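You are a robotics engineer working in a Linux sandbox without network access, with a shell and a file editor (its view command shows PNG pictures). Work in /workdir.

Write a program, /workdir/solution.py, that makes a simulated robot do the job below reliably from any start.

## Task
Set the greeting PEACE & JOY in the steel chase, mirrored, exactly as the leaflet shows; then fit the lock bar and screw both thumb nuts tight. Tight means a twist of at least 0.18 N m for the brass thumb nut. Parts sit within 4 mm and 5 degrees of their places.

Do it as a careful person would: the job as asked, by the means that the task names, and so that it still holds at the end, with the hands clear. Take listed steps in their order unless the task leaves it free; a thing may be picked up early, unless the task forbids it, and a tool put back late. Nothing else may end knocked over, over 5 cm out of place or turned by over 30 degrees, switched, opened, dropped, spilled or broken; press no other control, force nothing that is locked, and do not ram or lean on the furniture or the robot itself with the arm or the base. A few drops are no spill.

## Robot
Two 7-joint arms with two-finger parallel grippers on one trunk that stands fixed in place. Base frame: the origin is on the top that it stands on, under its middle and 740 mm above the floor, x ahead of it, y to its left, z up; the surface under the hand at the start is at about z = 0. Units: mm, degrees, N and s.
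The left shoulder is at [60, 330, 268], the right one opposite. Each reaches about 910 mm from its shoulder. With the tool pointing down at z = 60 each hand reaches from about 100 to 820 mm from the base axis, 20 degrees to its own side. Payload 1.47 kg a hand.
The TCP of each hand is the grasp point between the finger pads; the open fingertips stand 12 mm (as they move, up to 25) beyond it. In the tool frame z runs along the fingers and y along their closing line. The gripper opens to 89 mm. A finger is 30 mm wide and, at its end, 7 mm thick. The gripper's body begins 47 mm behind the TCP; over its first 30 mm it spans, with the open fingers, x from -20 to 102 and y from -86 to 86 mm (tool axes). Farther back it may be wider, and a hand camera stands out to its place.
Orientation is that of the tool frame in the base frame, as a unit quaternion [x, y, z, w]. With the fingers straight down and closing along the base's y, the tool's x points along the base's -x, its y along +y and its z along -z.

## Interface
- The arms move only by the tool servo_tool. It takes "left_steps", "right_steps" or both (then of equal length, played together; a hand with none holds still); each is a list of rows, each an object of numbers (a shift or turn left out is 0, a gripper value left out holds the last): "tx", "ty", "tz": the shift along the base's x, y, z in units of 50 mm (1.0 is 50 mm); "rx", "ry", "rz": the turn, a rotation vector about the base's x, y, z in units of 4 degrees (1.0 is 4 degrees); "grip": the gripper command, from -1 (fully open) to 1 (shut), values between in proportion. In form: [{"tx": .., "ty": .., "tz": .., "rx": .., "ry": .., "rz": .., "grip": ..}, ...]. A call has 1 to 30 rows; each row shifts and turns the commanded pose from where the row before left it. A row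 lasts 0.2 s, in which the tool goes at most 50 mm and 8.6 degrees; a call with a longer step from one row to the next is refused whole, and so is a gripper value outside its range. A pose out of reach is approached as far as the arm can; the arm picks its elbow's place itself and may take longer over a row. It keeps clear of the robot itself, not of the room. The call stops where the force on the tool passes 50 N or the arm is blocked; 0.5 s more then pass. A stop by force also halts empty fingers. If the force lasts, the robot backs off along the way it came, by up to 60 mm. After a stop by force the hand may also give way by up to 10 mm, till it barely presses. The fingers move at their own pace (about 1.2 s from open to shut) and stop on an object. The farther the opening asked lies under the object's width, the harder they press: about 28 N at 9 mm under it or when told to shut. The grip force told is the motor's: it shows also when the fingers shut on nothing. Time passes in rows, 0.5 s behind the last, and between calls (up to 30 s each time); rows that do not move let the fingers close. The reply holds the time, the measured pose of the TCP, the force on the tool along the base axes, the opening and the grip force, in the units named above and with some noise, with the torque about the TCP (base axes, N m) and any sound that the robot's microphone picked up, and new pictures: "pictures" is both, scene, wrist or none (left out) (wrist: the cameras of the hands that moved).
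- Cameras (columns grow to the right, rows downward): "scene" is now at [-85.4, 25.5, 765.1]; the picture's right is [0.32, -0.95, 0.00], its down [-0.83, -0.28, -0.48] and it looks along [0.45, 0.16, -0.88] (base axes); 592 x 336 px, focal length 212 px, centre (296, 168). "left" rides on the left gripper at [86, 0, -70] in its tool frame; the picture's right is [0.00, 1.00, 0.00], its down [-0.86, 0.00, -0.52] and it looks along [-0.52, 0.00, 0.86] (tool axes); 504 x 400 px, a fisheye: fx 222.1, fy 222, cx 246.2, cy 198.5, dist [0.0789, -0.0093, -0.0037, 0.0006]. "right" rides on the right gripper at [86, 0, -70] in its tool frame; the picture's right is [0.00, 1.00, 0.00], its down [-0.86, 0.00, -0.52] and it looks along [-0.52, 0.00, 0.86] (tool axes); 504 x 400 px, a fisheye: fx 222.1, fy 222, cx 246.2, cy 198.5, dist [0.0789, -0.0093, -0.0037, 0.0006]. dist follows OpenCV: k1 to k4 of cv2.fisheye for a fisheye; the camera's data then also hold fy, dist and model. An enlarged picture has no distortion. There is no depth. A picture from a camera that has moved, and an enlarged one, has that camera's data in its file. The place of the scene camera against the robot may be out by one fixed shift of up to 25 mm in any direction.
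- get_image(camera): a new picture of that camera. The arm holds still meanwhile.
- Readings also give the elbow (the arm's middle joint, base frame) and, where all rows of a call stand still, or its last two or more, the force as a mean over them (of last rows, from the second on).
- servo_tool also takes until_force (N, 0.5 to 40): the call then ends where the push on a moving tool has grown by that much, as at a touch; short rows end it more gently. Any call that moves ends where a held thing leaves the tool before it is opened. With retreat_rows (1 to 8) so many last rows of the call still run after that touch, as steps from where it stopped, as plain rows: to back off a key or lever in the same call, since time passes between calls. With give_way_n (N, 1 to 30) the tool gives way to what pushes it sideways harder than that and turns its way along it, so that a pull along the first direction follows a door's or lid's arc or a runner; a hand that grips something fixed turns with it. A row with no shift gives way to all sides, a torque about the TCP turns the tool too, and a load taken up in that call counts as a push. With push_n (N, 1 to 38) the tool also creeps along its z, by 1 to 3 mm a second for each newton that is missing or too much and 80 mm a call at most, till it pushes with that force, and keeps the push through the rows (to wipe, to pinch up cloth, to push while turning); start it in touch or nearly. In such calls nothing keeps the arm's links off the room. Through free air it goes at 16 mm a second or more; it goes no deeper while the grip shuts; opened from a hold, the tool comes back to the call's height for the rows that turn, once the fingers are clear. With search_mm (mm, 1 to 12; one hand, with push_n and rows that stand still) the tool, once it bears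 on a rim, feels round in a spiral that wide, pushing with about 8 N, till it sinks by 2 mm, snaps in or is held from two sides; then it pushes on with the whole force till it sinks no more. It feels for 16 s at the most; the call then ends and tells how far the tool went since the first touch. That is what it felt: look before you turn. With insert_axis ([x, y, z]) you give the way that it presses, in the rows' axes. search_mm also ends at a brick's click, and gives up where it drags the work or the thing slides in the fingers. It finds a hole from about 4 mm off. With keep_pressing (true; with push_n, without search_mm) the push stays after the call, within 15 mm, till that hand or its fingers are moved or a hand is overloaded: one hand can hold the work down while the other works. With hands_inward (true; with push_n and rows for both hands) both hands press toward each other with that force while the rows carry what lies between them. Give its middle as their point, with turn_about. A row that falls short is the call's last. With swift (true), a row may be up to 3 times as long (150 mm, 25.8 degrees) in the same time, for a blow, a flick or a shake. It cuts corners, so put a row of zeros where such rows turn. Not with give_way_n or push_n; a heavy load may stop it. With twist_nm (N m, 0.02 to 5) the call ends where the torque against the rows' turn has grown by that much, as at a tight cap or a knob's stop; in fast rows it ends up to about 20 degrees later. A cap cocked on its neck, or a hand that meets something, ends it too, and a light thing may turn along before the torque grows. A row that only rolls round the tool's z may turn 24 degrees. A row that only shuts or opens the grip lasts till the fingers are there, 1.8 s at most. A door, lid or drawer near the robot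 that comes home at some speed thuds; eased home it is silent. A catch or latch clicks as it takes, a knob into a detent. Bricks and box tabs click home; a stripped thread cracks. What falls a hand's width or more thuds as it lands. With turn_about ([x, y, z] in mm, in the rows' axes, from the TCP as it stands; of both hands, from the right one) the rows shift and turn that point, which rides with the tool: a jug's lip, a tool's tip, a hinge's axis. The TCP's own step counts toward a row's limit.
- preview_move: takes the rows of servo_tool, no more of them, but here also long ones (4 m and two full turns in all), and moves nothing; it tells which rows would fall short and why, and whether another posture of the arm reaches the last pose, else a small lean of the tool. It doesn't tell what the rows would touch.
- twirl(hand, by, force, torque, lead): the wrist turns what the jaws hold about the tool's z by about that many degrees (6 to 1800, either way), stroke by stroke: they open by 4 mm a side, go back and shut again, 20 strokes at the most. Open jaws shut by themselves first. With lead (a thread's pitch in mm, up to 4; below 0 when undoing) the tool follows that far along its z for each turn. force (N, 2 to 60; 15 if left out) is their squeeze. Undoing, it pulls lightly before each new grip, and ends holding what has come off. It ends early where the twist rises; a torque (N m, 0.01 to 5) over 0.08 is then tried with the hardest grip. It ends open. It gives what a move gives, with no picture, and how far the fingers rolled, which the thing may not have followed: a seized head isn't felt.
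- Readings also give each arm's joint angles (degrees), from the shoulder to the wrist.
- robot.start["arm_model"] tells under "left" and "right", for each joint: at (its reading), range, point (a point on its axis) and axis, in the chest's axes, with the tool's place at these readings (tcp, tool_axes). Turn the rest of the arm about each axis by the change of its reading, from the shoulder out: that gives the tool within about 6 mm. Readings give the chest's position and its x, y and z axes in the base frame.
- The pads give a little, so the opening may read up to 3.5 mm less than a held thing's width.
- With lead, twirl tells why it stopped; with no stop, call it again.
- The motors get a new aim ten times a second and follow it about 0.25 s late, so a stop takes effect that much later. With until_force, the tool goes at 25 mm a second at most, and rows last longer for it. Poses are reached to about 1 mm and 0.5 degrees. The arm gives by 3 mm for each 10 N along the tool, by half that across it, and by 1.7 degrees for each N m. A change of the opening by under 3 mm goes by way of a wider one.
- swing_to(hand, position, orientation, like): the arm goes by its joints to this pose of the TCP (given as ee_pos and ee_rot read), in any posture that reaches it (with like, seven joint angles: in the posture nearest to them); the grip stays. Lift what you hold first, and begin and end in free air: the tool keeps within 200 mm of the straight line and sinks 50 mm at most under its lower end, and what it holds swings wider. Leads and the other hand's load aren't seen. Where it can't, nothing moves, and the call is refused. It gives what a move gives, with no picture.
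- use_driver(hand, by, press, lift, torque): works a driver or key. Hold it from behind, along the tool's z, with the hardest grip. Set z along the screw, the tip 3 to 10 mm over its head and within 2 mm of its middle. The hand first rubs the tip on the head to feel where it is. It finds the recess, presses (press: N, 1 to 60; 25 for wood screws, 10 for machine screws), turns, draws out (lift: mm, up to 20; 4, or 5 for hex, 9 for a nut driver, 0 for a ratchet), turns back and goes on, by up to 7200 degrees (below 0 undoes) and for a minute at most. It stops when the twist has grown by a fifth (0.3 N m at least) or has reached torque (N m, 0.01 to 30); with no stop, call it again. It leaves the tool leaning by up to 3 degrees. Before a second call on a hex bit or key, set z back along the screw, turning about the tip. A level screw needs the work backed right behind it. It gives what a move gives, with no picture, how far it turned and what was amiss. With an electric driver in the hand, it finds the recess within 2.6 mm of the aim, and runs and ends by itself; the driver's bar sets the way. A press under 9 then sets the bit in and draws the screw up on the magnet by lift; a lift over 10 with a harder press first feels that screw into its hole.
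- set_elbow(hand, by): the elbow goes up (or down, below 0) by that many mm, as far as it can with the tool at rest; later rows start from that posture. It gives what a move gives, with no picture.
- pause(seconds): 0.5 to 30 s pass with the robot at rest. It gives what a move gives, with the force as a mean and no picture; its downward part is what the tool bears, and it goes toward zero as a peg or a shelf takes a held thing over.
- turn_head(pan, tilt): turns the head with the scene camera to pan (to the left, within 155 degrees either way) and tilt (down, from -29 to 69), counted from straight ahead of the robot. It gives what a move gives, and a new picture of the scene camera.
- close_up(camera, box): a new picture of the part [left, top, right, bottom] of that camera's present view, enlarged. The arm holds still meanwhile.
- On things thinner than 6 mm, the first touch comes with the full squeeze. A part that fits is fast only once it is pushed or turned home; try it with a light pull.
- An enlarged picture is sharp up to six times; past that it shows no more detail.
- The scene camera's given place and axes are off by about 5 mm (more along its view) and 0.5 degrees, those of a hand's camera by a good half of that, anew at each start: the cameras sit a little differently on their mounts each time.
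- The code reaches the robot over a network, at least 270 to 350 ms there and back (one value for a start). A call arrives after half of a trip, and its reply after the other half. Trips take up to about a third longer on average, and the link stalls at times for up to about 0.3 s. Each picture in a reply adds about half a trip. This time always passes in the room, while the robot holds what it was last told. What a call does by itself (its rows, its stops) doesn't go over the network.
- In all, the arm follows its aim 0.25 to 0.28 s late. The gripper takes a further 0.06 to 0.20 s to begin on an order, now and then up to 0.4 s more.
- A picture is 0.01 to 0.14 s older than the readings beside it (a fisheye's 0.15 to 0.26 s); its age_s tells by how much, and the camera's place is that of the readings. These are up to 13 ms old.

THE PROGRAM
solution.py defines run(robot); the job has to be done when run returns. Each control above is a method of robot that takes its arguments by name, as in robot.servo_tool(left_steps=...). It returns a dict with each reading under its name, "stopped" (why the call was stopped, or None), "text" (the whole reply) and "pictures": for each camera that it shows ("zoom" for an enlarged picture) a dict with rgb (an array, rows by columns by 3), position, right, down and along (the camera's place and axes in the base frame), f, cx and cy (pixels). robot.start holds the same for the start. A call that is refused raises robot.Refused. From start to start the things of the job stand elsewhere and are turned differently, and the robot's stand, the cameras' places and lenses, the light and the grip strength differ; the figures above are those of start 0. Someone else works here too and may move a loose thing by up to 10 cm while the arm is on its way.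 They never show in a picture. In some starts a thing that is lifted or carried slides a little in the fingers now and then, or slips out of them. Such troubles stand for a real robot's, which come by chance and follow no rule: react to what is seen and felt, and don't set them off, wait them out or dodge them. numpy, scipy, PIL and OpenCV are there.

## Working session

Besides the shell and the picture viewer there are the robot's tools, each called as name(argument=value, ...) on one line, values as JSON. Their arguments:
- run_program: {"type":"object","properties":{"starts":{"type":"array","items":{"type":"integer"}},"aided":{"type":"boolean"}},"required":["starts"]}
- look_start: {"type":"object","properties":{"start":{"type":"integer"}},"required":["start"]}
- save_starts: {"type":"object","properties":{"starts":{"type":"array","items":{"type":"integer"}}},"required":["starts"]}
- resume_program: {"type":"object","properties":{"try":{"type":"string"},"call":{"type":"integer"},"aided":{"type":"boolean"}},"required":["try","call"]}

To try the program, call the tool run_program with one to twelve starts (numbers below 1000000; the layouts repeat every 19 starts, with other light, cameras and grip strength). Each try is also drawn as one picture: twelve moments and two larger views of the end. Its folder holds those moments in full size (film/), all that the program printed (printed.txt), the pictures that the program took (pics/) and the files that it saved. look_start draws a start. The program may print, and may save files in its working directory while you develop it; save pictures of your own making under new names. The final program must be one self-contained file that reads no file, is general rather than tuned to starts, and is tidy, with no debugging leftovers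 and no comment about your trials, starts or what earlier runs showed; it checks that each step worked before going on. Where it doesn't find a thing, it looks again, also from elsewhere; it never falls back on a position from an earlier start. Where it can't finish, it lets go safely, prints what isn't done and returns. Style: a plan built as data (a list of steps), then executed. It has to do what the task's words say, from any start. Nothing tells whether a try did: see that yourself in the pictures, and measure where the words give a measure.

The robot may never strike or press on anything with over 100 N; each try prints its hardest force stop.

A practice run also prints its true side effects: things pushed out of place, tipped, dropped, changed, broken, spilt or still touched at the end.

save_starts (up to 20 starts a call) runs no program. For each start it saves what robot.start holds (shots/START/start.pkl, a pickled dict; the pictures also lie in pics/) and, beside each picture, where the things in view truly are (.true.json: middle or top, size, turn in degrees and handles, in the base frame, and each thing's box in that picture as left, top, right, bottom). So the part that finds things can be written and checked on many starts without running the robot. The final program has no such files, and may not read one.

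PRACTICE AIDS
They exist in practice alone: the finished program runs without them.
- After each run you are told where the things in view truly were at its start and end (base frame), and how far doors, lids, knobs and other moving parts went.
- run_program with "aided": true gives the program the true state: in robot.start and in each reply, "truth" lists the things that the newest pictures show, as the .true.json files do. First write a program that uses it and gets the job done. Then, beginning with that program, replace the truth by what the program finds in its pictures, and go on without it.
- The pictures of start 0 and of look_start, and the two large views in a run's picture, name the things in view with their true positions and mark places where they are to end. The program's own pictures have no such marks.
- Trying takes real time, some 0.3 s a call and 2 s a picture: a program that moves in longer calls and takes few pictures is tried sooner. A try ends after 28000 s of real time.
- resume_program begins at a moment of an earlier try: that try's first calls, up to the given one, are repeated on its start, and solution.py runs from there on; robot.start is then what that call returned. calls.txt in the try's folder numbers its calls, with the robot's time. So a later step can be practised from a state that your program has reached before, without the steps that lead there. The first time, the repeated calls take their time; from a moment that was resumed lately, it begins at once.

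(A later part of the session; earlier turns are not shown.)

```bash
cd /workdir && ls -la dev dev/src && cat dev/build.sh
```

```text
dev:
total 9052
drwxr-xr-x 3 agent agent    4096 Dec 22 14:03 .
drwxr-xr-x 7 agent agent    4096 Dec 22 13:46 ..
-rw-r--r-- 1 agent agent 3579524 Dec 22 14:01 a.png
-rw-r--r-- 1 agent agent  328071 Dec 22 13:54 b.png
-rw-r--r-- 1 agent agent    4462 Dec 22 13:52 ba.py
-rw-r--r-- 1 agent agent     784 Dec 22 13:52 ba_x.npy
-rw-r--r-- 1 agent agent    2780 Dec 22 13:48 base.py
-rwxr-xr-x 1 agent agent     130 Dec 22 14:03 build.sh
-rw-r--r-- 1 agent agent    1148 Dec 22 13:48 cam.py
-rw-r--r-- 1 agent agent    3245 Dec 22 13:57 glyphs.json
-rw-r--r-- 1 agent agent    1269 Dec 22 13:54 kin.py
-rw-r--r-- 1 agent agent   68275 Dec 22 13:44 lay.png
-rw-r--r-- 1 agent agent    1756 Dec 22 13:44 lay.py
-rw-r--r-- 1 agent agent     509 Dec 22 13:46 mont.py
-rw-r--r-- 1 agent agent 2590251 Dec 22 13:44 sc.png
-rw-r--r-- 1 agent agent 2579036 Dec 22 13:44 sc2.png
-rw-r--r-- 1 agent agent   31845 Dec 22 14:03 sol.py
drwxr-xr-x 2 agent agent    4096 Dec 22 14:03 src
-rw-r--r-- 1 agent agent    1159 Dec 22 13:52 t1.py
-rw-r--r-- 1 agent agent     904 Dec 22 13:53 t2.py
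-rw-r--r-- 1 agent agent    1414 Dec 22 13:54 t3.py
-rw-r--r-- 1 agent agent    3178 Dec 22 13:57 t4.py
-rw-r--r-- 1 agent agent     509 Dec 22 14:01 t5.py
-rw-r--r-- 1 agent agent    1668 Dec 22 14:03 t6.py
-rw-r--r-- 1 agent agent     725 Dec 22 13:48 walls.py

dev/src:
total 48
drwxr-xr-x 2 agent agent 4096 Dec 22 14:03 .
drwxr-xr-x 3 agent agent 4096 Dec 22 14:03 ..
-rw-r--r-- 1 agent agent 1523 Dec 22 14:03 10_head.py
-rw-r--r-- 1 agent agent 3164 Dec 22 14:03 15_glyphs.py
-rw-r--r-- 1 agent agent 3487 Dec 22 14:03 20_geometry.py
-rw-r--r-- 1 agent agent 6700 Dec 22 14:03 30_shapes.py
-rw-r--r-- 1 agent agent 7870 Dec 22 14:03 40_vision.py
-rw-r--r-- 1 agent agent 9101 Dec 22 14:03 45_search.py
#!/bin/bash
cd /workdir/dev; cat src/*.py > sol.py; python3 -c "import sol" && [ "$1" != "-n" ] && cp sol.py ../solution.py; true
```

```bash
cd /workdir/dev/src && cat 10_head.py && head -c 1500 15_glyphs.py && echo ... && wc 15_glyphs.py && cat 20_geometry.py 30_shapes.py
```

```text
"""Set PEACE & JOY in the steel chase, fit the lock bar and tighten both thumb nuts.

The job is the list of steps that build_plan() returns; run() executes it. Lengths are in mm,
angles in degrees, and a pose is a 4 x 4 matrix in the base frame. A part's own frame has its
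origin in the middle of its foot, x along the line of type, y toward the glyph's top and z up.
"""
from dataclasses import dataclass
from functools import lru_cache
from itertools import product

import cv2
import numpy as np
from scipy.ndimage import gaussian_filter1d
from scipy.sparse import coo_matrix
from scipy.sparse.csgraph import dijkstra
from scipy.spatial.transform import Rotation

# ---------------------------------------------------------------------------------------------
# The kit
# ---------------------------------------------------------------------------------------------

# The leaflet's two lines, each from the chase's closed end, and their channels' middles.
LINES = (
    ("star", "E", "C", "A", "E", "P", "star"),
    ("spacer", "tree", "Y", "O", "J", "&", "spacer"),
)
LINE_Y = (28.5, -28.5)
WIDTHS = {"P": 25, "E": 23, "A": 33, "C": 27, "&": 35, "J": 19, "O": 31, "Y": 29,
          "star": 30, "tree": 26, "spacer": 25}
BLOCK_LENGTH, BLOCK_HEIGHT, GLYPH_TOP = 36.0, 20.0, 23.0
BED_Z, RAIL_Z, STUD_Z = 8.0, 18.0, 32.0
WALL_X, RAIL_END_X, STUD_X = -105.0, 86.0, 101.7
STUD_Y = (40.0, -40.0)
BAR_SIZE = (28.0, 124.0, 12.0)
NUT_SIZE = (26.0, 26.0, 24.0)
LEAFLET_WIDTH, LEAFLET_LENGTH, LEAFLET_SLOPE = 420.0, 297.0, 60.0

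# Outlines of the raised, mirrored glyphs in tenths of a millimetre: the rim, then any holes.
GLYPHS = {
    "P": (
        "-65,137 -84,123 -99,98 -103,47 -96,15 -83,-6 -59,-23 -34,-30 14,-31 17,-34 17,-124 "
        "-19,-132 -22,-146 5,-149 100,-147 101,-134 77,-128 73,-120 74,125 79,130 103,135 103,149 "
        "-18,149",
        "-13,125 17,124 18,16 15,-6 -8,-6 -25,0 -37,12 -44,30 -44,94 -37,110 -27,120",
    ),
    "E": (
        "-79,149 -80,76 -68,77 -61,124 3,127 21,123 20,18 15,14 -33,14 -40,45 -52,46 -50,-42 "
        "-40,-40 -33,-9 17,-9 20,-12 21,-123 14,-127 -69,-124 -73,-120 -81,-70 -92,-68 -90,-148 "
        "93,-148 92,-135 69,-128 67,-109 67,119 70,129 93,136 93,147",
    ),
    "A": (
        "-28,148 -121,-122 -129,-130 -142,-134 -143,-147 -27,-148 -27,-135 -55,-128 -31,-53 "
        "-17,-49 68,-49 79,-63 98,-126 93,-130 67,-134 65,-147 142,-148 143,-135 128,-130 "
        "119,-114 29,146",
        "22,103 63,-25 -19,-27 -3,35 15,81 18,100",
    ),
    "C": (
        "-105,137 -109,134 -108,67 -95,67 -89,107 -66,122 -44,128 -16,128 16,116 32,99 46,69 "
        "52,39 54,-13 50,-51 41,-80 26,-104 7,-120 -13,-127 -40,-128 -79,-116 -92,-105 -98,-59 "
        "-112,-58 -115,-72 -112,-131 -81,-142 -36,-149 6,-148 52,-133 68,-122 95,-90 112,-42 "
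        "115,-18 112,41 104,72 92,97 75,118 55,133 12,148 -37,150",
    ),
    "&": (
        "95,134 67,147 19,149 -9,140 -26,125 -35,106 -37,89 -31,59 -15,39 20,16 -55,-56 -63,-35 "
        "-68,9 -47,16 -48,29 ...
  59  396 3164 15_glyphs.py


# ---------------------------------------------------------------------------------------------
# Geometry
# ---------------------------------------------------------------------------------------------

def frame(x=0.0, y=0.0, z=0.0, yaw=0.0, pitch=0.0, roll=0.0):
    """The pose at (x, y, z), turned about z, then about its own y, then about its own x."""
    pose = np.eye(4)
    pose[:3, :3] = Rotation.from_euler("ZYX", [yaw, pitch, roll], degrees=True).as_matrix()
    pose[:3, 3] = x, y, z
    return pose


def nudge(delta):
    """The pose given by a shift and a rotation vector."""
    pose = np.eye(4)
    pose[:3, :3] = cv2.Rodrigues(np.radians(delta[3:6]))[0]
    pose[:3, 3] = delta[:3]
    return pose


def shifted(pose, by):
    """The pose moved along the base axes."""
    moved = pose.copy()
    moved[:3, 3] += by
    return moved


def inverse(pose):
    return np.linalg.inv(pose)


def transform(pose, points):
    return np.asarray(points, float) @ pose[:3, :3].T + pose[:3, 3]


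def wrapped(angle, period=360.0):
    return (angle + period / 2) % period - period / 2


def heading(vector):
    return float(np.degrees(np.arctan2(vector[1], vector[0])))


def yaw_of(pose):
    return heading(pose[:, 0])


def lean_of(pose):
    """The angle between a pose's z axis and straight up."""
    return float(np.degrees(np.arccos(np.clip(pose[2, 2], -1, 1))))


def turn_between(start, end):
    """The rotation vector about the base axes that takes one pose's axes to the other's."""
    return Rotation.from_matrix(end[:3, :3] @ start[:3, :3].T).as_rotvec(degrees=True)


def apart(first, second):
    """The level distance between two poses."""
    return float(np.linalg.norm(first[:2, 3] - second[:2, 3]))


def unit(vectors):
    return vectors / (np.linalg.norm(vectors, axis=-1, keepdims=True) + 1e-12)


class Box:
    """A box between two corners of a frame."""

    def __init__(self, pose, low, high):
        self.pose, self.low, self.high = pose, np.array(low, float), np.array(high, float)
        self.into = inverse(pose)

    def at(self, pose):
        return Box(pose @ self.pose, self.low, self.high)

    def distance(self, points):
        """Signed distances of points from the box."""
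        local = transform(self.into, points)
        over = np.maximum(self.low - local, local - self.high)
        return np.linalg.norm(np.maximum(over, 0), axis=-1) + np.minimum(over.max(axis=-1), 0)

    def hides(self, eye, points, margin):
        """Which sight lines from the eye to the points pass through the box grown by margin."""
        start = transform(self.into, eye)
        along = transform(self.into, points) - start + 1e-9
        first, second = (self.low - margin - start) / along, (self.high + margin - start) / along
        enter = np.minimum(first, second).max(axis=-1)
        leave = np.maximum(first, second).min(axis=-1)
        return (enter < leave) & (enter < 1) & (leave > 0)


def fingertip(opening):
    """How far the fingertips stand beyond the TCP; they swing on 55 mm links."""
    return float(np.sqrt(55.0 ** 2 - (opening / 2 - 9.5) ** 2) - 29.8)


def finger_boxes(opening):
    """Each finger's plate and the rib on its back, in the tool frame."""
    tip, inner = fingertip(opening), opening / 2
    return [box for side in (frame(), frame(yaw=180)) for box in (
        Box(side, (-15.5, inner, tip - 60), (15.5, inner + 7, tip)),
        Box(side, (-10, inner + 7, tip - 60), (10, inner + 15, tip - 8)))]


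# ---------------------------------------------------------------------------------------------
# Shapes: the edges by which a thing shows in a picture
# ---------------------------------------------------------------------------------------------

# How a thing's colour (red, green, blue) differs from what lies around it.
YELLOWER, DARKER, REDDER, UNLIKE = (1, 0, -1), (-1, 0, 0), (0, -1, 0), (0, 0, 0)


def edge(start, end, face, other_face, contrast, spacing, crease=False):
    """Samples of one edge, as rows of point, tangent, its two faces' normals, contrast, crease.

    An edge counts where it is part of the outline; a crease also where both faces show.
    """
    start, end = np.array(start, float), np.array(end, float)
    count = int(round(np.linalg.norm(end - start) / spacing))
    points = start + ((np.arange(count) + 0.5) / max(count, 1))[:, None] * (end - start)
    rest = np.r_[unit(end - start), face, other_face, contrast, crease]
    return np.c_[points, np.tile(rest, (count, 1))]


def prism(outline, low, high, contrast, spacing, uprights=False, crease=False):
    """The edges of an anticlockwise outline raised from low (None: only its top) to high."""
    outline = np.array(outline, float)
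    following = np.roll(outline, -1, axis=0)
    sides = np.c_[unit(following - outline)[:, ::-1] * (1, -1), np.zeros(len(outline))]
    edges = []
    for start, end, side, before in zip(outline, following, sides, np.roll(sides, 1, axis=0)):
        under = (0, 0, -1) + 0.01 * side if low is None else side
        edges.append(edge([*start, high], [*end, high], (0, 0, 1), under, contrast, spacing, crease))
        if low is not None:
            edges.append(edge([*start, low], [*end, low], (0, 0, -1), side, contrast, spacing, crease))
        if uprights:
            edges.append(edge([*start, low], [*start, high], side, before, contrast, spacing))
    return np.vstack(edges)


def rectangle(x_low, y_low, x_high, y_high):
    return [(x_low, y_low), (x_high, y_low), (x_high, y_high), (x_low, y_high)]


def circle(radius, y=0.0, corners=16):
    angles = np.arange(corners) * 2 * np.pi / corners
    return np.c_[np.cos(angles), np.sin(angles)] * radius / np.cos(np.pi / corners) + (0, y)


def glyph_outlines(kind):
    return [np.array([corner.split(",") for corner in text.split()], float) / 10
            for text in GLYPHS[kind]]


@dataclass(eq=False)
class Shape:
    edges: np.ndarray
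    size: tuple       # along x, y and z
    solids: list      # boxes that fill it
    face: float       # height of the face by which it is found from above
    period: float     # the turn after which it looks the same; 0 if it is round

    def seen_from(self, eye):
        """Points, tangents, outward directions and contrasts of the edges that the eye sees."""
        points, tangents, face, other_face, contrast, crease = np.split(
            self.edges, (3, 6, 9, 12, 15), axis=1)
        sight = unit(eye - points)
        shows, other_shows = (sight * face).sum(1) > 0, (sight * other_face).sum(1) > 0
        keep = (shows != other_shows) | (shows & (crease[:, 0] > 0))
        for solid in self.solids:
            keep &= ~solid.hides(eye, points, -1.0)
        return points[keep], tangents[keep], unit(face + other_face)[keep], contrast[keep]


def slab(width, length, height, contrast):
    """The edges and the solid of a slightly bevelled block."""
    x, y = width / 2 - 0.1, length / 2 - 0.1
    edges = prism(rectangle(-x, -y, x, y), 0.4, height - 0.5, contrast, 2.0, uprights=True)
    return edges, [Box(frame(), (-x, -y, 0), (x, y, height))]


def block_shape(kind):
    width = WIDTHS[kind]
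    if kind == "spacer":
        edges, solids = slab(width, BLOCK_LENGTH, BLOCK_HEIGHT, UNLIKE)
        return Shape(edges, (width, BLOCK_LENGTH, BLOCK_HEIGHT), solids, BLOCK_HEIGHT, 180)
    edges, solids = slab(width, BLOCK_LENGTH, BLOCK_HEIGHT, YELLOWER)
    ink = REDDER if kind == "star" else DARKER
    relief = [prism(line, BLOCK_HEIGHT, GLYPH_TOP, ink, 1.8) for line in glyph_outlines(kind)]
    return Shape(np.vstack([edges, *relief]), (width, BLOCK_LENGTH, GLYPH_TOP), solids,
                 (BLOCK_HEIGHT + GLYPH_TOP) / 2, 180 if kind in ("O", "star") else 360)


def bar_shape():
    edges, solids = slab(*BAR_SIZE, UNLIKE)
    holes = [prism(circle(4.1, y), None, BAR_SIZE[2], UNLIKE, 1.5) for y in STUD_Y]
    return Shape(np.vstack([edges, *holes]), BAR_SIZE, solids, BAR_SIZE[2], 180)


def nut_shape():
    head = prism(circle(12.8, corners=40), 12.4, 23.4, YELLOWER, 2.0, uprights=True)
    neck = prism(circle(7.9, corners=28), 0.4, 11.0, YELLOWER, 2.0, uprights=True)
    solids = [Box(frame(yaw=yaw), (-12.6, -5, 11.5), (12.6, 5, 24)) for yaw in range(0, 180, 30)]
    return Shape(np.vstack([head, neck[neck[:, 2] < 10.9]]), NUT_SIZE, solids, 23.4, 0)


def chase_shape():
    wall, end = WALL_X, RAIL_END_X
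    half = [(-123, -64), (end, -64), (end, -47), (wall, -47), (wall, -10), (end, -10)]
    rails = prism(half + [(x, -y) for x, y in half[::-1]], BED_Z + 0.4, RAIL_Z - 0.5, DARKER, 4.0)
    flush_with_bed = (rails[:, 2] < BED_Z + 1) & ((rails[:, 0] < -122) | (abs(rails[:, 1]) > 63))
    tag = prism(rectangle(-119, -58.3, -109, -36.3), None, RAIL_Z, YELLOWER, 1.5)
    solids = [Box(frame(), (-123, -64, 0), (123, 64, BED_Z)),
              Box(frame(), (-123, -64, 0), (wall, 64, RAIL_Z))]
    solids += [Box(frame(), (wall, low, 0), (end, high, RAIL_Z))
               for low, high in ((-64, -47), (-10, 10), (47, 64))]
    solids += [Box(frame(STUD_X, y), (-3, -3, 0), (3, 3, STUD_Z)) for y in STUD_Y]
    return Shape(np.vstack([rails[~flush_with_bed], tag]), (246, 128, STUD_Z), solids, RAIL_Z, 360)


def fingers_shape(opening):
    """The outline of both fingertips as the hand's own camera sees it, in the tool frame."""
    tip, inner, edges = fingertip(opening), opening / 2, []
    for side in (1, -1):
        pad, back = side * inner, side * (inner + FINGER[0])
        for start, end, face, other_face in (
                ((13, pad, tip + FINGER[1]), (-12, pad, tip + FINGER[1]), (0, -side, 0), (0, 0, 1)),
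                ((FINGER[2], pad, tip - 5), (FINGER[2], pad, tip - 30), (0, -side, 0), (-1, 0, 0)),
                ((15.5, back, tip - 2), (15.5, back, tip - 14), (1, 0, 0), (0, side, 0)),
                ((15.5, back - side, tip + FINGER[3]), (15.5, back - 4 * side, tip + FINGER[3]), (1, 0, 0), (0, 0, 1))):
            edges.append(edge(start, end, face, other_face, DARKER, 0.7))
    return Shape(np.vstack(edges), (), [], 0, 360)


FINGER = [7, -1, -15, 0]
SHAPES = {kind: block_shape(kind) for kind in WIDTHS}
SHAPES.update(bar=bar_shape(), nut=nut_shape(), chase=chase_shape())
```

```bash
cd /workdir/dev/src && cat 40_vision.py 45_search.py
```

```text
# ---------------------------------------------------------------------------------------------
# Vision: measuring poses by fitting edges
# ---------------------------------------------------------------------------------------------

CAMERA_AT = (86.0, 0.0, -70.0)
CAMERA_AXES = frame(pitch=-31.11) @ frame(yaw=90)
LEVEL, FREE = (0, 1, 5), (0, 1, 2, 3, 4, 5)


class View:
    """An enlarged picture of a hand camera, with the tool's pose at that moment.

    mount is that hand's correction of its camera's place; all its views share it.
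    """

    def __init__(self, picture, tool_position, opening, mount):
        self.rgb = np.asarray(picture["rgb"], np.float32)
        self.focal, self.centre = picture["f"], np.array([picture["cx"], picture["cy"]])
        axes = np.array([picture["right"], picture["down"], picture["along"]]).T
        self.tool = frame(*tool_position)
        self.tool[:3, :3] = Rotation.from_matrix(axes @ CAMERA_AXES[:3, :3].T).as_matrix()
        self.opening, self.mount = opening, mount
        self.fingers = [box.at(self.tool) for box in finger_boxes(opening)]

    def camera(self):
        return self.tool @ shifted(nudge(self.mount), CAMERA_AT) @ CAMERA_AXES

    def project(self, points):
        local = transform(inverse(self.camera()), points)
        return self.centre + self.focal * local[..., :2] / np.maximum(local[..., 2:], 1.0)

    def shows(self, points, hiders):
        """Which points lie inside the picture and behind none of the boxes."""
        pixels, eye = self.project(points), self.camera()[:3, 3]
        shown = ((pixels > 3) & (pixels < np.array(self.rgb.shape[1::-1]) - 4)).all(axis=-1)
        for box in hiders:
            shown[shown] = ~box.hides(eye, points[shown], 0.8)
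        return shown

    def colours(self, pixels, blur=0.0):
        image = cv2.GaussianBlur(self.rgb, (0, 0), blur) if blur > 0.4 else self.rgb
        return cv2.remap(image, pixels.astype(np.float32), None, cv2.INTER_LINEAR,
                         borderMode=cv2.BORDER_REPLICATE)

    def scale(self, point):
        """Pixels to the millimetre at a point."""
        return self.focal / max(transform(inverse(self.camera()), point)[2], 50.0)


class Match:
    """Where a view shows the edges of a shape, within reach (mm) of where a pose puts them."""

    def __init__(self, view, shape, pose, reach, hiders):
        eye = transform(inverse(pose), view.camera()[:3, 3])
        points, tangents, outward, contrast = shape.seen_from(eye)
        shown = view.shows(transform(pose, points), hiders)
        self.view, self.points = view, points[shown]
        self.share = shown.mean() if len(shown) else 0.0
        self.scale = view.scale(pose[:3, 3])
        self.normals = self.found = np.zeros((0, 2))
        self.strength = np.zeros(0)
        if shown.any():
            pixels = view.project(transform(pose, self.points))
            along = unit(view.project(transform(pose, self.points + tangents[shown])) - pixels)
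            outside = view.project(transform(pose, self.points + outward[shown])) - pixels
            normals = along[:, ::-1] * (1, -1)
            self.normals = normals * np.sign((normals * outside).sum(1))[:, None]
            self.search(pixels, along, contrast[shown], max(reach * self.scale, 2.5))

    def search(self, pixels, along, contrast, reach):
        offsets = np.arange(-round(2 * reach) - 5, round(2 * reach) + 6) / 2
        lines = pixels[:, None] + offsets[:, None] * self.normals[:, None]
        profile = np.mean([self.view.colours(lines + k * along[:, None]) for k in (-1, 0, 1)], 0)
        drop = -2 * gaussian_filter1d(profile, 1.6, axis=1, order=1)
        response = np.where(contrast.any(1)[:, None], (drop * contrast[:, None]).sum(2),
                            np.linalg.norm(drop, axis=2) / np.sqrt(3))
        liked = np.exp(-0.5 * (offsets / reach) ** 2)
        best, rows = (response * liked)[:, 5:-5].argmax(1) + 5, np.arange(len(pixels))
        before, peak, after = (response[rows, best + k] for k in (-1, 0, 1))
        bend = np.minimum(before - 2 * peak + after, -1e-6)
        offset = offsets[best] + 0.25 * np.clip((before - after) / bend, -2, 2)
        self.found = pixels + offset[:, None] * self.normals
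        self.strength = np.clip(peak / (0.02 * profile.mean() + 0.5), 0, 1)

    def misses(self, pose):
        """How many pixels each edge point lies from the edge found for it."""
        pixels = self.view.project(transform(pose, self.points))
        return ((pixels - self.found) * self.normals).sum(1)

    def weights(self, pose, reach):
        spread = max(0.35 * reach * self.scale, 0.6)
        return self.strength / (1 + (self.misses(pose) / spread) ** 2)

    def hits(self, pose):
        return self.strength * (abs(self.misses(pose)) < max(0.9, 0.4 * self.scale))


def improvement(misses, weights, count, stiffness, strain=0.0):
    """One weighted Gauss-Newton step for count unknowns, each held back by a spring."""
    now = misses(np.zeros(count))
    slopes = np.column_stack([(misses(step) - now) / 0.01 for step in 0.01 * np.eye(count)])
    normal = slopes.T @ (slopes * weights[:, None]) + np.eye(count) * stiffness
    return -np.linalg.solve(normal, slopes.T @ (weights * now) + stiffness * strain)


def fit(views, shape, pose, freedoms=LEVEL, reaches=(3, 2, 1.2, 1.2), hiders=()):
    """The pose that best puts a shape's edges on those seen, and the share of edges that agree."""
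    freedoms = [k for k in freedoms if k != 5 or shape.period]
    middle = frame(z=shape.size[2] / 2)
    foot = inverse(middle)

    def changed(step):
        delta = np.zeros(6)
        delta[freedoms] = step
        return pose @ middle @ nudge(delta) @ foot

    def misses(step):
        trial = changed(step)
        return np.concatenate([match.misses(trial) for match in matches])

    for reach in reaches:
        matches = [Match(view, shape, pose, reach, [*view.fingers, *hiders]) for view in views]
        matches = [match for match in matches if match.share > 0.1 and len(match.points) > 15]
        if not matches:
            return pose, 0.0
        views = [match.view for match in matches]
        for _ in range(2):
            weights = np.concatenate([match.weights(pose, reach) for match in matches])
            pose = changed(improvement(misses, weights, len(freedoms), 0.3))
    return pose, float(np.concatenate([match.hits(pose) for match in matches]).mean())


def calibrate(finger_view, chase_views=(), chase=None):
    """Correct a camera's mount so that its own fingers and the chase show where they are."""
    mount, fingers = finger_view.mount, fingers_shape(finger_view.opening)
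    chase = frame() if chase is None else chase

    def poses(step):
        return [finger_view.tool] + [chase @ frame(*step[6:8], 0, step[8])] * len(chase_views)

    def misses(step):
        mount[:] += step[:6]
        result = np.concatenate([match.misses(pose) for match, pose in zip(matches, poses(step))])
        mount[:] -= step[:6]
        return result

    turn_stiffness = 30.0 if chase_views else 1e5
    stiffness = np.repeat([0.3, turn_stiffness, 0.3], 3)
    for reach in (3, 2, 1.2, 1.2) if chase_views else (8, 6, 4, 2, 1):
        matches = [Match(finger_view, fingers, finger_view.tool, reach, ())]
        matches += [Match(view, SHAPES["chase"], chase, reach, view.fingers) for view in chase_views]
        for _ in range(2):
            weights = [match.weights(pose, reach) for match, pose in zip(matches, poses(np.zeros(9)))]
            weights[0] = weights[0] * FINGER_WEIGHT
            step = improvement(misses, np.concatenate(weights), 9, stiffness, np.r_[mount, 0, 0, 0])
            mount[:] += step[:6]
            chase = chase @ frame(*step[6:8], 0, step[8])
    return chase, matches[0].hits(finger_view.tool).mean(), matches


FINGER_WEIGHT = 0.3


# ---------------------------------------------------------------------------------------------
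# Vision: finding things in a plan view of the table
# ---------------------------------------------------------------------------------------------

class Plan:
    """Views merged on a level plane; rows run along the base's x and columns along its y."""

    def __init__(self, views, area, height, cell, feature):
        (x_low, y_low), (x_high, y_high) = area
        grid = np.meshgrid(np.arange(x_low, x_high, cell), np.arange(y_low, y_high, cell),
                           [height], indexing="ij")
        self.points, self.cell = np.concatenate(grid, axis=2), cell
        total, weight = 0.0, 1e-9
        for view in views:
            sight = self.points - view.camera()[:3, 3]
            shown = view.shows(self.points, view.fingers).astype(np.uint8)
            shown = cv2.erode(shown, np.ones((5, 5), np.uint8))
            trust = (shown * unit(sight)[..., 2] ** 12)[..., None]
            blur = 0.4 * cell * view.focal / abs(sight[0, 0, 2])
            total = total + trust * feature(view.colours(view.project(self.points), blur), view)
            weight = weight + trust
        self.image = (total / weight).astype(np.float32)
        self.seen = weight[..., 0] > 1e-6

    def correlate(self, template):
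        pad = len(template) // 2
        padded = np.pad(self.image, ((pad, pad), (pad, pad), (0, 0)))
        return cv2.matchTemplate(padded, template, cv2.TM_CCORR)

    def peaks(self, score, least, spacing, most):
        """The cells of the highest scores, at least spacing apart."""
        score, cells = score.copy(), []
        while len(cells) < most and score.max() > least:
            cell = np.unravel_index(score.argmax(), score.shape)
            score[np.linalg.norm(self.points - self.points[cell], axis=2) < spacing] = -np.inf
            cells.append(cell)
        return cells


def slopes_of(colours):
    """The change of log colour from cell to cell along x and along y."""
    image = cv2.GaussianBlur(np.log(colours + 12), (0, 0), 0.6)
    return cv2.Sobel(image, -1, 0, 1) / 8, cv2.Sobel(image, -1, 1, 0) / 8


def edge_feature(colours, view):
    """Edges as vectors of twice their direction, so that either polarity counts alike."""
    dx, dy = slopes_of(colours)
    doubled = np.dstack([(dx * dx - dy * dy).mean(2), (2 * dx * dy).mean(2)])
    return doubled / (np.linalg.norm(doubled, axis=2, keepdims=True) + 0.02 ** 2)


def rise_feature(colours, view):
    """Edges as vectors toward their brighter side."""
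    rise = np.dstack([slope.mean(2) for slope in slopes_of(colours)])
    return rise / (np.linalg.norm(rise, axis=2, keepdims=True) + 0.03)


def ink_feature(colours, view):
    """Lightness in which every glyph is dark on its wood, and warmth against the grey table."""
    grey = np.median(view.rgb[::8, ::8].reshape(-1, 3), axis=0)
    red, green, blue = np.moveaxis((colours + 4) / (grey + 4), 2, 0)
    return np.dstack([np.minimum(0.8 * red, green), (red - blue) / (red + green + blue)])


def outline_template(shape, yaw, cell):
    """The edge_feature of a shape's top face, scaled so that a perfect match scores one."""
    top = shape.edges[abs(shape.edges[:, 2] - shape.face) < 0.7]
    turn = frame(yaw=yaw)
    half = int(np.hypot(*shape.size[:2]) / 2 / cell) + 2
    cells = np.round(transform(turn, top[:, :3])[:, :2] / cell).astype(int) + half
    x, y, _ = transform(turn, top[:, 3:6]).T
    template = np.zeros((2 * half + 1, 2 * half + 1, 2), np.float32)
    np.add.at(template, tuple(cells.T), np.c_[y * y - x * x, -2 * x * y] / len(top))
    return template


def find_by_outline(views, kind, area, floor=0.0):
    """Fitted poses and agreement of upright things of one kind, the best first."""
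    shape = SHAPES[kind]
    cell = 3.0 if kind == "chase" else 1.5
    plan = Plan(views, area, floor + shape.face, cell, edge_feature)
    yaws = np.arange(0, shape.period or 1, np.degrees(2.5 * cell / np.hypot(*shape.size[:2])))
    scores = np.array([plan.correlate(outline_template(shape, yaw, cell)) for yaw in yaws])
    found = []
    for row, column in plan.peaks(scores.max(0), 0.3, 12, 8):
        x, y, _ = plan.points[row, column]
        pose = frame(x, y, floor, yaws[scores[:, row, column].argmax()])
        found.append((*fit(views, shape, pose, reaches=(2 * cell, 2, 1.2, 1.2)), scores[:, row, column].max()))
    return sorted(found, key=lambda entry: -entry[1])


@lru_cache(maxsize=None)
def glyph_templates(cell, half):
    """Every glyph at every tenth degree: labels, patterns of zero mean and unit length, masks."""
    labels, patterns, masks, fine, size = [], [], [], 6, 2 * half + 1

    def drawn(outlines, yaw):
        canvas = np.zeros((size * fine, size * fine), np.float32)
        turned = [np.array(line) @ frame(yaw=yaw)[:2, :2].T for line in outlines]
        corners = [np.round(line[:, ::-1] * fine / cell + (size * fine - 1) / 2) for line in turned]
        cv2.fillPoly(canvas, [line.astype(np.int32) for line in corners], 1.0)
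        canvas = cv2.GaussianBlur(canvas, (0, 0), 0.5 * fine)
        return cv2.resize(canvas, (size, size), interpolation=cv2.INTER_AREA).ravel()

    for kind in GLYPHS:
        x, y = WIDTHS[kind] / 2, BLOCK_LENGTH / 2
        for yaw in range(0, SHAPES[kind].period, 10):
            mask = drawn([rectangle(-x, -y, x, y)], yaw) > 0.8
            pattern = -drawn(glyph_outlines(kind), yaw)
            labels.append((kind, yaw))
            patterns.append(unit((pattern - pattern[mask].mean()) * mask))
            masks.append(mask)
    return labels, np.array(patterns, np.float32), np.array(masks, np.float32)


def likeness(views, kind, pose):
    """The correlation of what the views show on a type block's face with its glyph."""
    x, y = np.meshgrid(np.arange(1, WIDTHS[kind] - 0.9, 0.5) - WIDTHS[kind] / 2,
                       np.arange(1, BLOCK_LENGTH - 0.9, 0.5) - BLOCK_LENGTH / 2)
    points = transform(pose, np.dstack([x, y, np.full_like(x, GLYPH_TOP)]))
    total, weight = 0.0, 1e-9
    for view in views:
        shown = view.shows(points, view.fingers)
        sight = unit(transform(inverse(pose), view.camera()[:3, 3]) - (0, 0, GLYPH_TOP))
        if shown.mean() < 0.7 or sight[2] < 0.25:
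            continue
        wood = np.ones(x.shape, np.float32)
        for depth in np.linspace(0, GLYPH_TOP - BLOCK_HEIGHT, 5):
            origin = (x[0, 0], y[0, 0]) - depth * sight[:2] / sight[2]
            corners = [np.round((line - origin) * 16).astype(np.int32) for line in glyph_outlines(kind)]
            cv2.fillPoly(wood, corners, 0.0, shift=3)
        lightness = ink_feature(view.colours(view.project(points)), view)[..., 0][shown]
        expected = cv2.GaussianBlur(wood, (0, 0), 1.0)[shown]
        total += sight[2] ** 8 * unit(lightness - lightness.mean()) @ unit(expected - expected.mean())
        weight += sight[2] ** 8
    return float(total / weight)


def find_type(views, area, floor=0.0):
    """Kinds, poses and likenesses of the type blocks that stand face up."""
    cell, half = 1.5, 17
    plan = Plan(views, area, floor + SHAPES["E"].face, cell, ink_feature)
    labels, patterns, masks = glyph_templates(cell, half)
    wooden = cv2.blur((plan.image[..., 1] > 0.1).astype(np.float32), (21, 21)) > 0.15
    windows = np.lib.stride_tricks.sliding_window_view(
        np.pad(plan.image[..., 0], half), (2 * half + 1, 2 * half + 1))

    def scores(rows, columns):
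        patches = windows[rows, columns].reshape(len(rows), -1)
        spread = patches ** 2 @ masks.T - (patches @ masks.T) ** 2 / masks.sum(1)
        return patches @ patterns.T / np.sqrt(np.maximum(spread, 0) + 0.5)

    best = np.zeros(wooden.shape, np.float32)
    cells = np.argwhere(wooden)
    for first in range(0, len(cells), 4000):
        rows, columns = cells[first:first + 4000].T
        best[rows, columns] = scores(rows, columns).max(1)
    found = []
    for row, column in plan.peaks(best, 0.5, 14, 24):
        kind, yaw = labels[scores([row], [column]).argmax()]
        x, y, _ = plan.points[row, column]
        pose, agreement = fit(views, SHAPES[kind], frame(x, y, floor, yaw))
        found.append((kind, pose, likeness(views, kind, pose), agreement, best[row, column]))
    return found


def find_leaflet(views, area):
    """The pose of the middle of the leaflet's foot, x pointing behind it; None if not seen."""
    cell = 4.0
    plan = Plan(views, area, 0.0, cell, rise_feature)
    half = int(LEAFLET_WIDTH / 2 / cell) + 1
    foot = np.outer(np.arange(1 - half, half), (0, 1, 0))
    best, pose = 0.35, None
    for yaw in np.arange(-30, 30.1, 1.0):
        turn = frame(yaw=yaw)
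        template = np.zeros((2 * half + 1, 2 * half + 1, 2), np.float32)
        cells = np.round(transform(turn, foot)[:, :2]).astype(int) + half
        np.add.at(template, tuple(cells.T), turn[:2, 0] / len(foot))
        score = plan.correlate(template)
        for peak in plan.peaks(score, best, 1, 1):
            best, pose = score[peak], frame(*plan.points[peak], yaw)
    return pose, best
```

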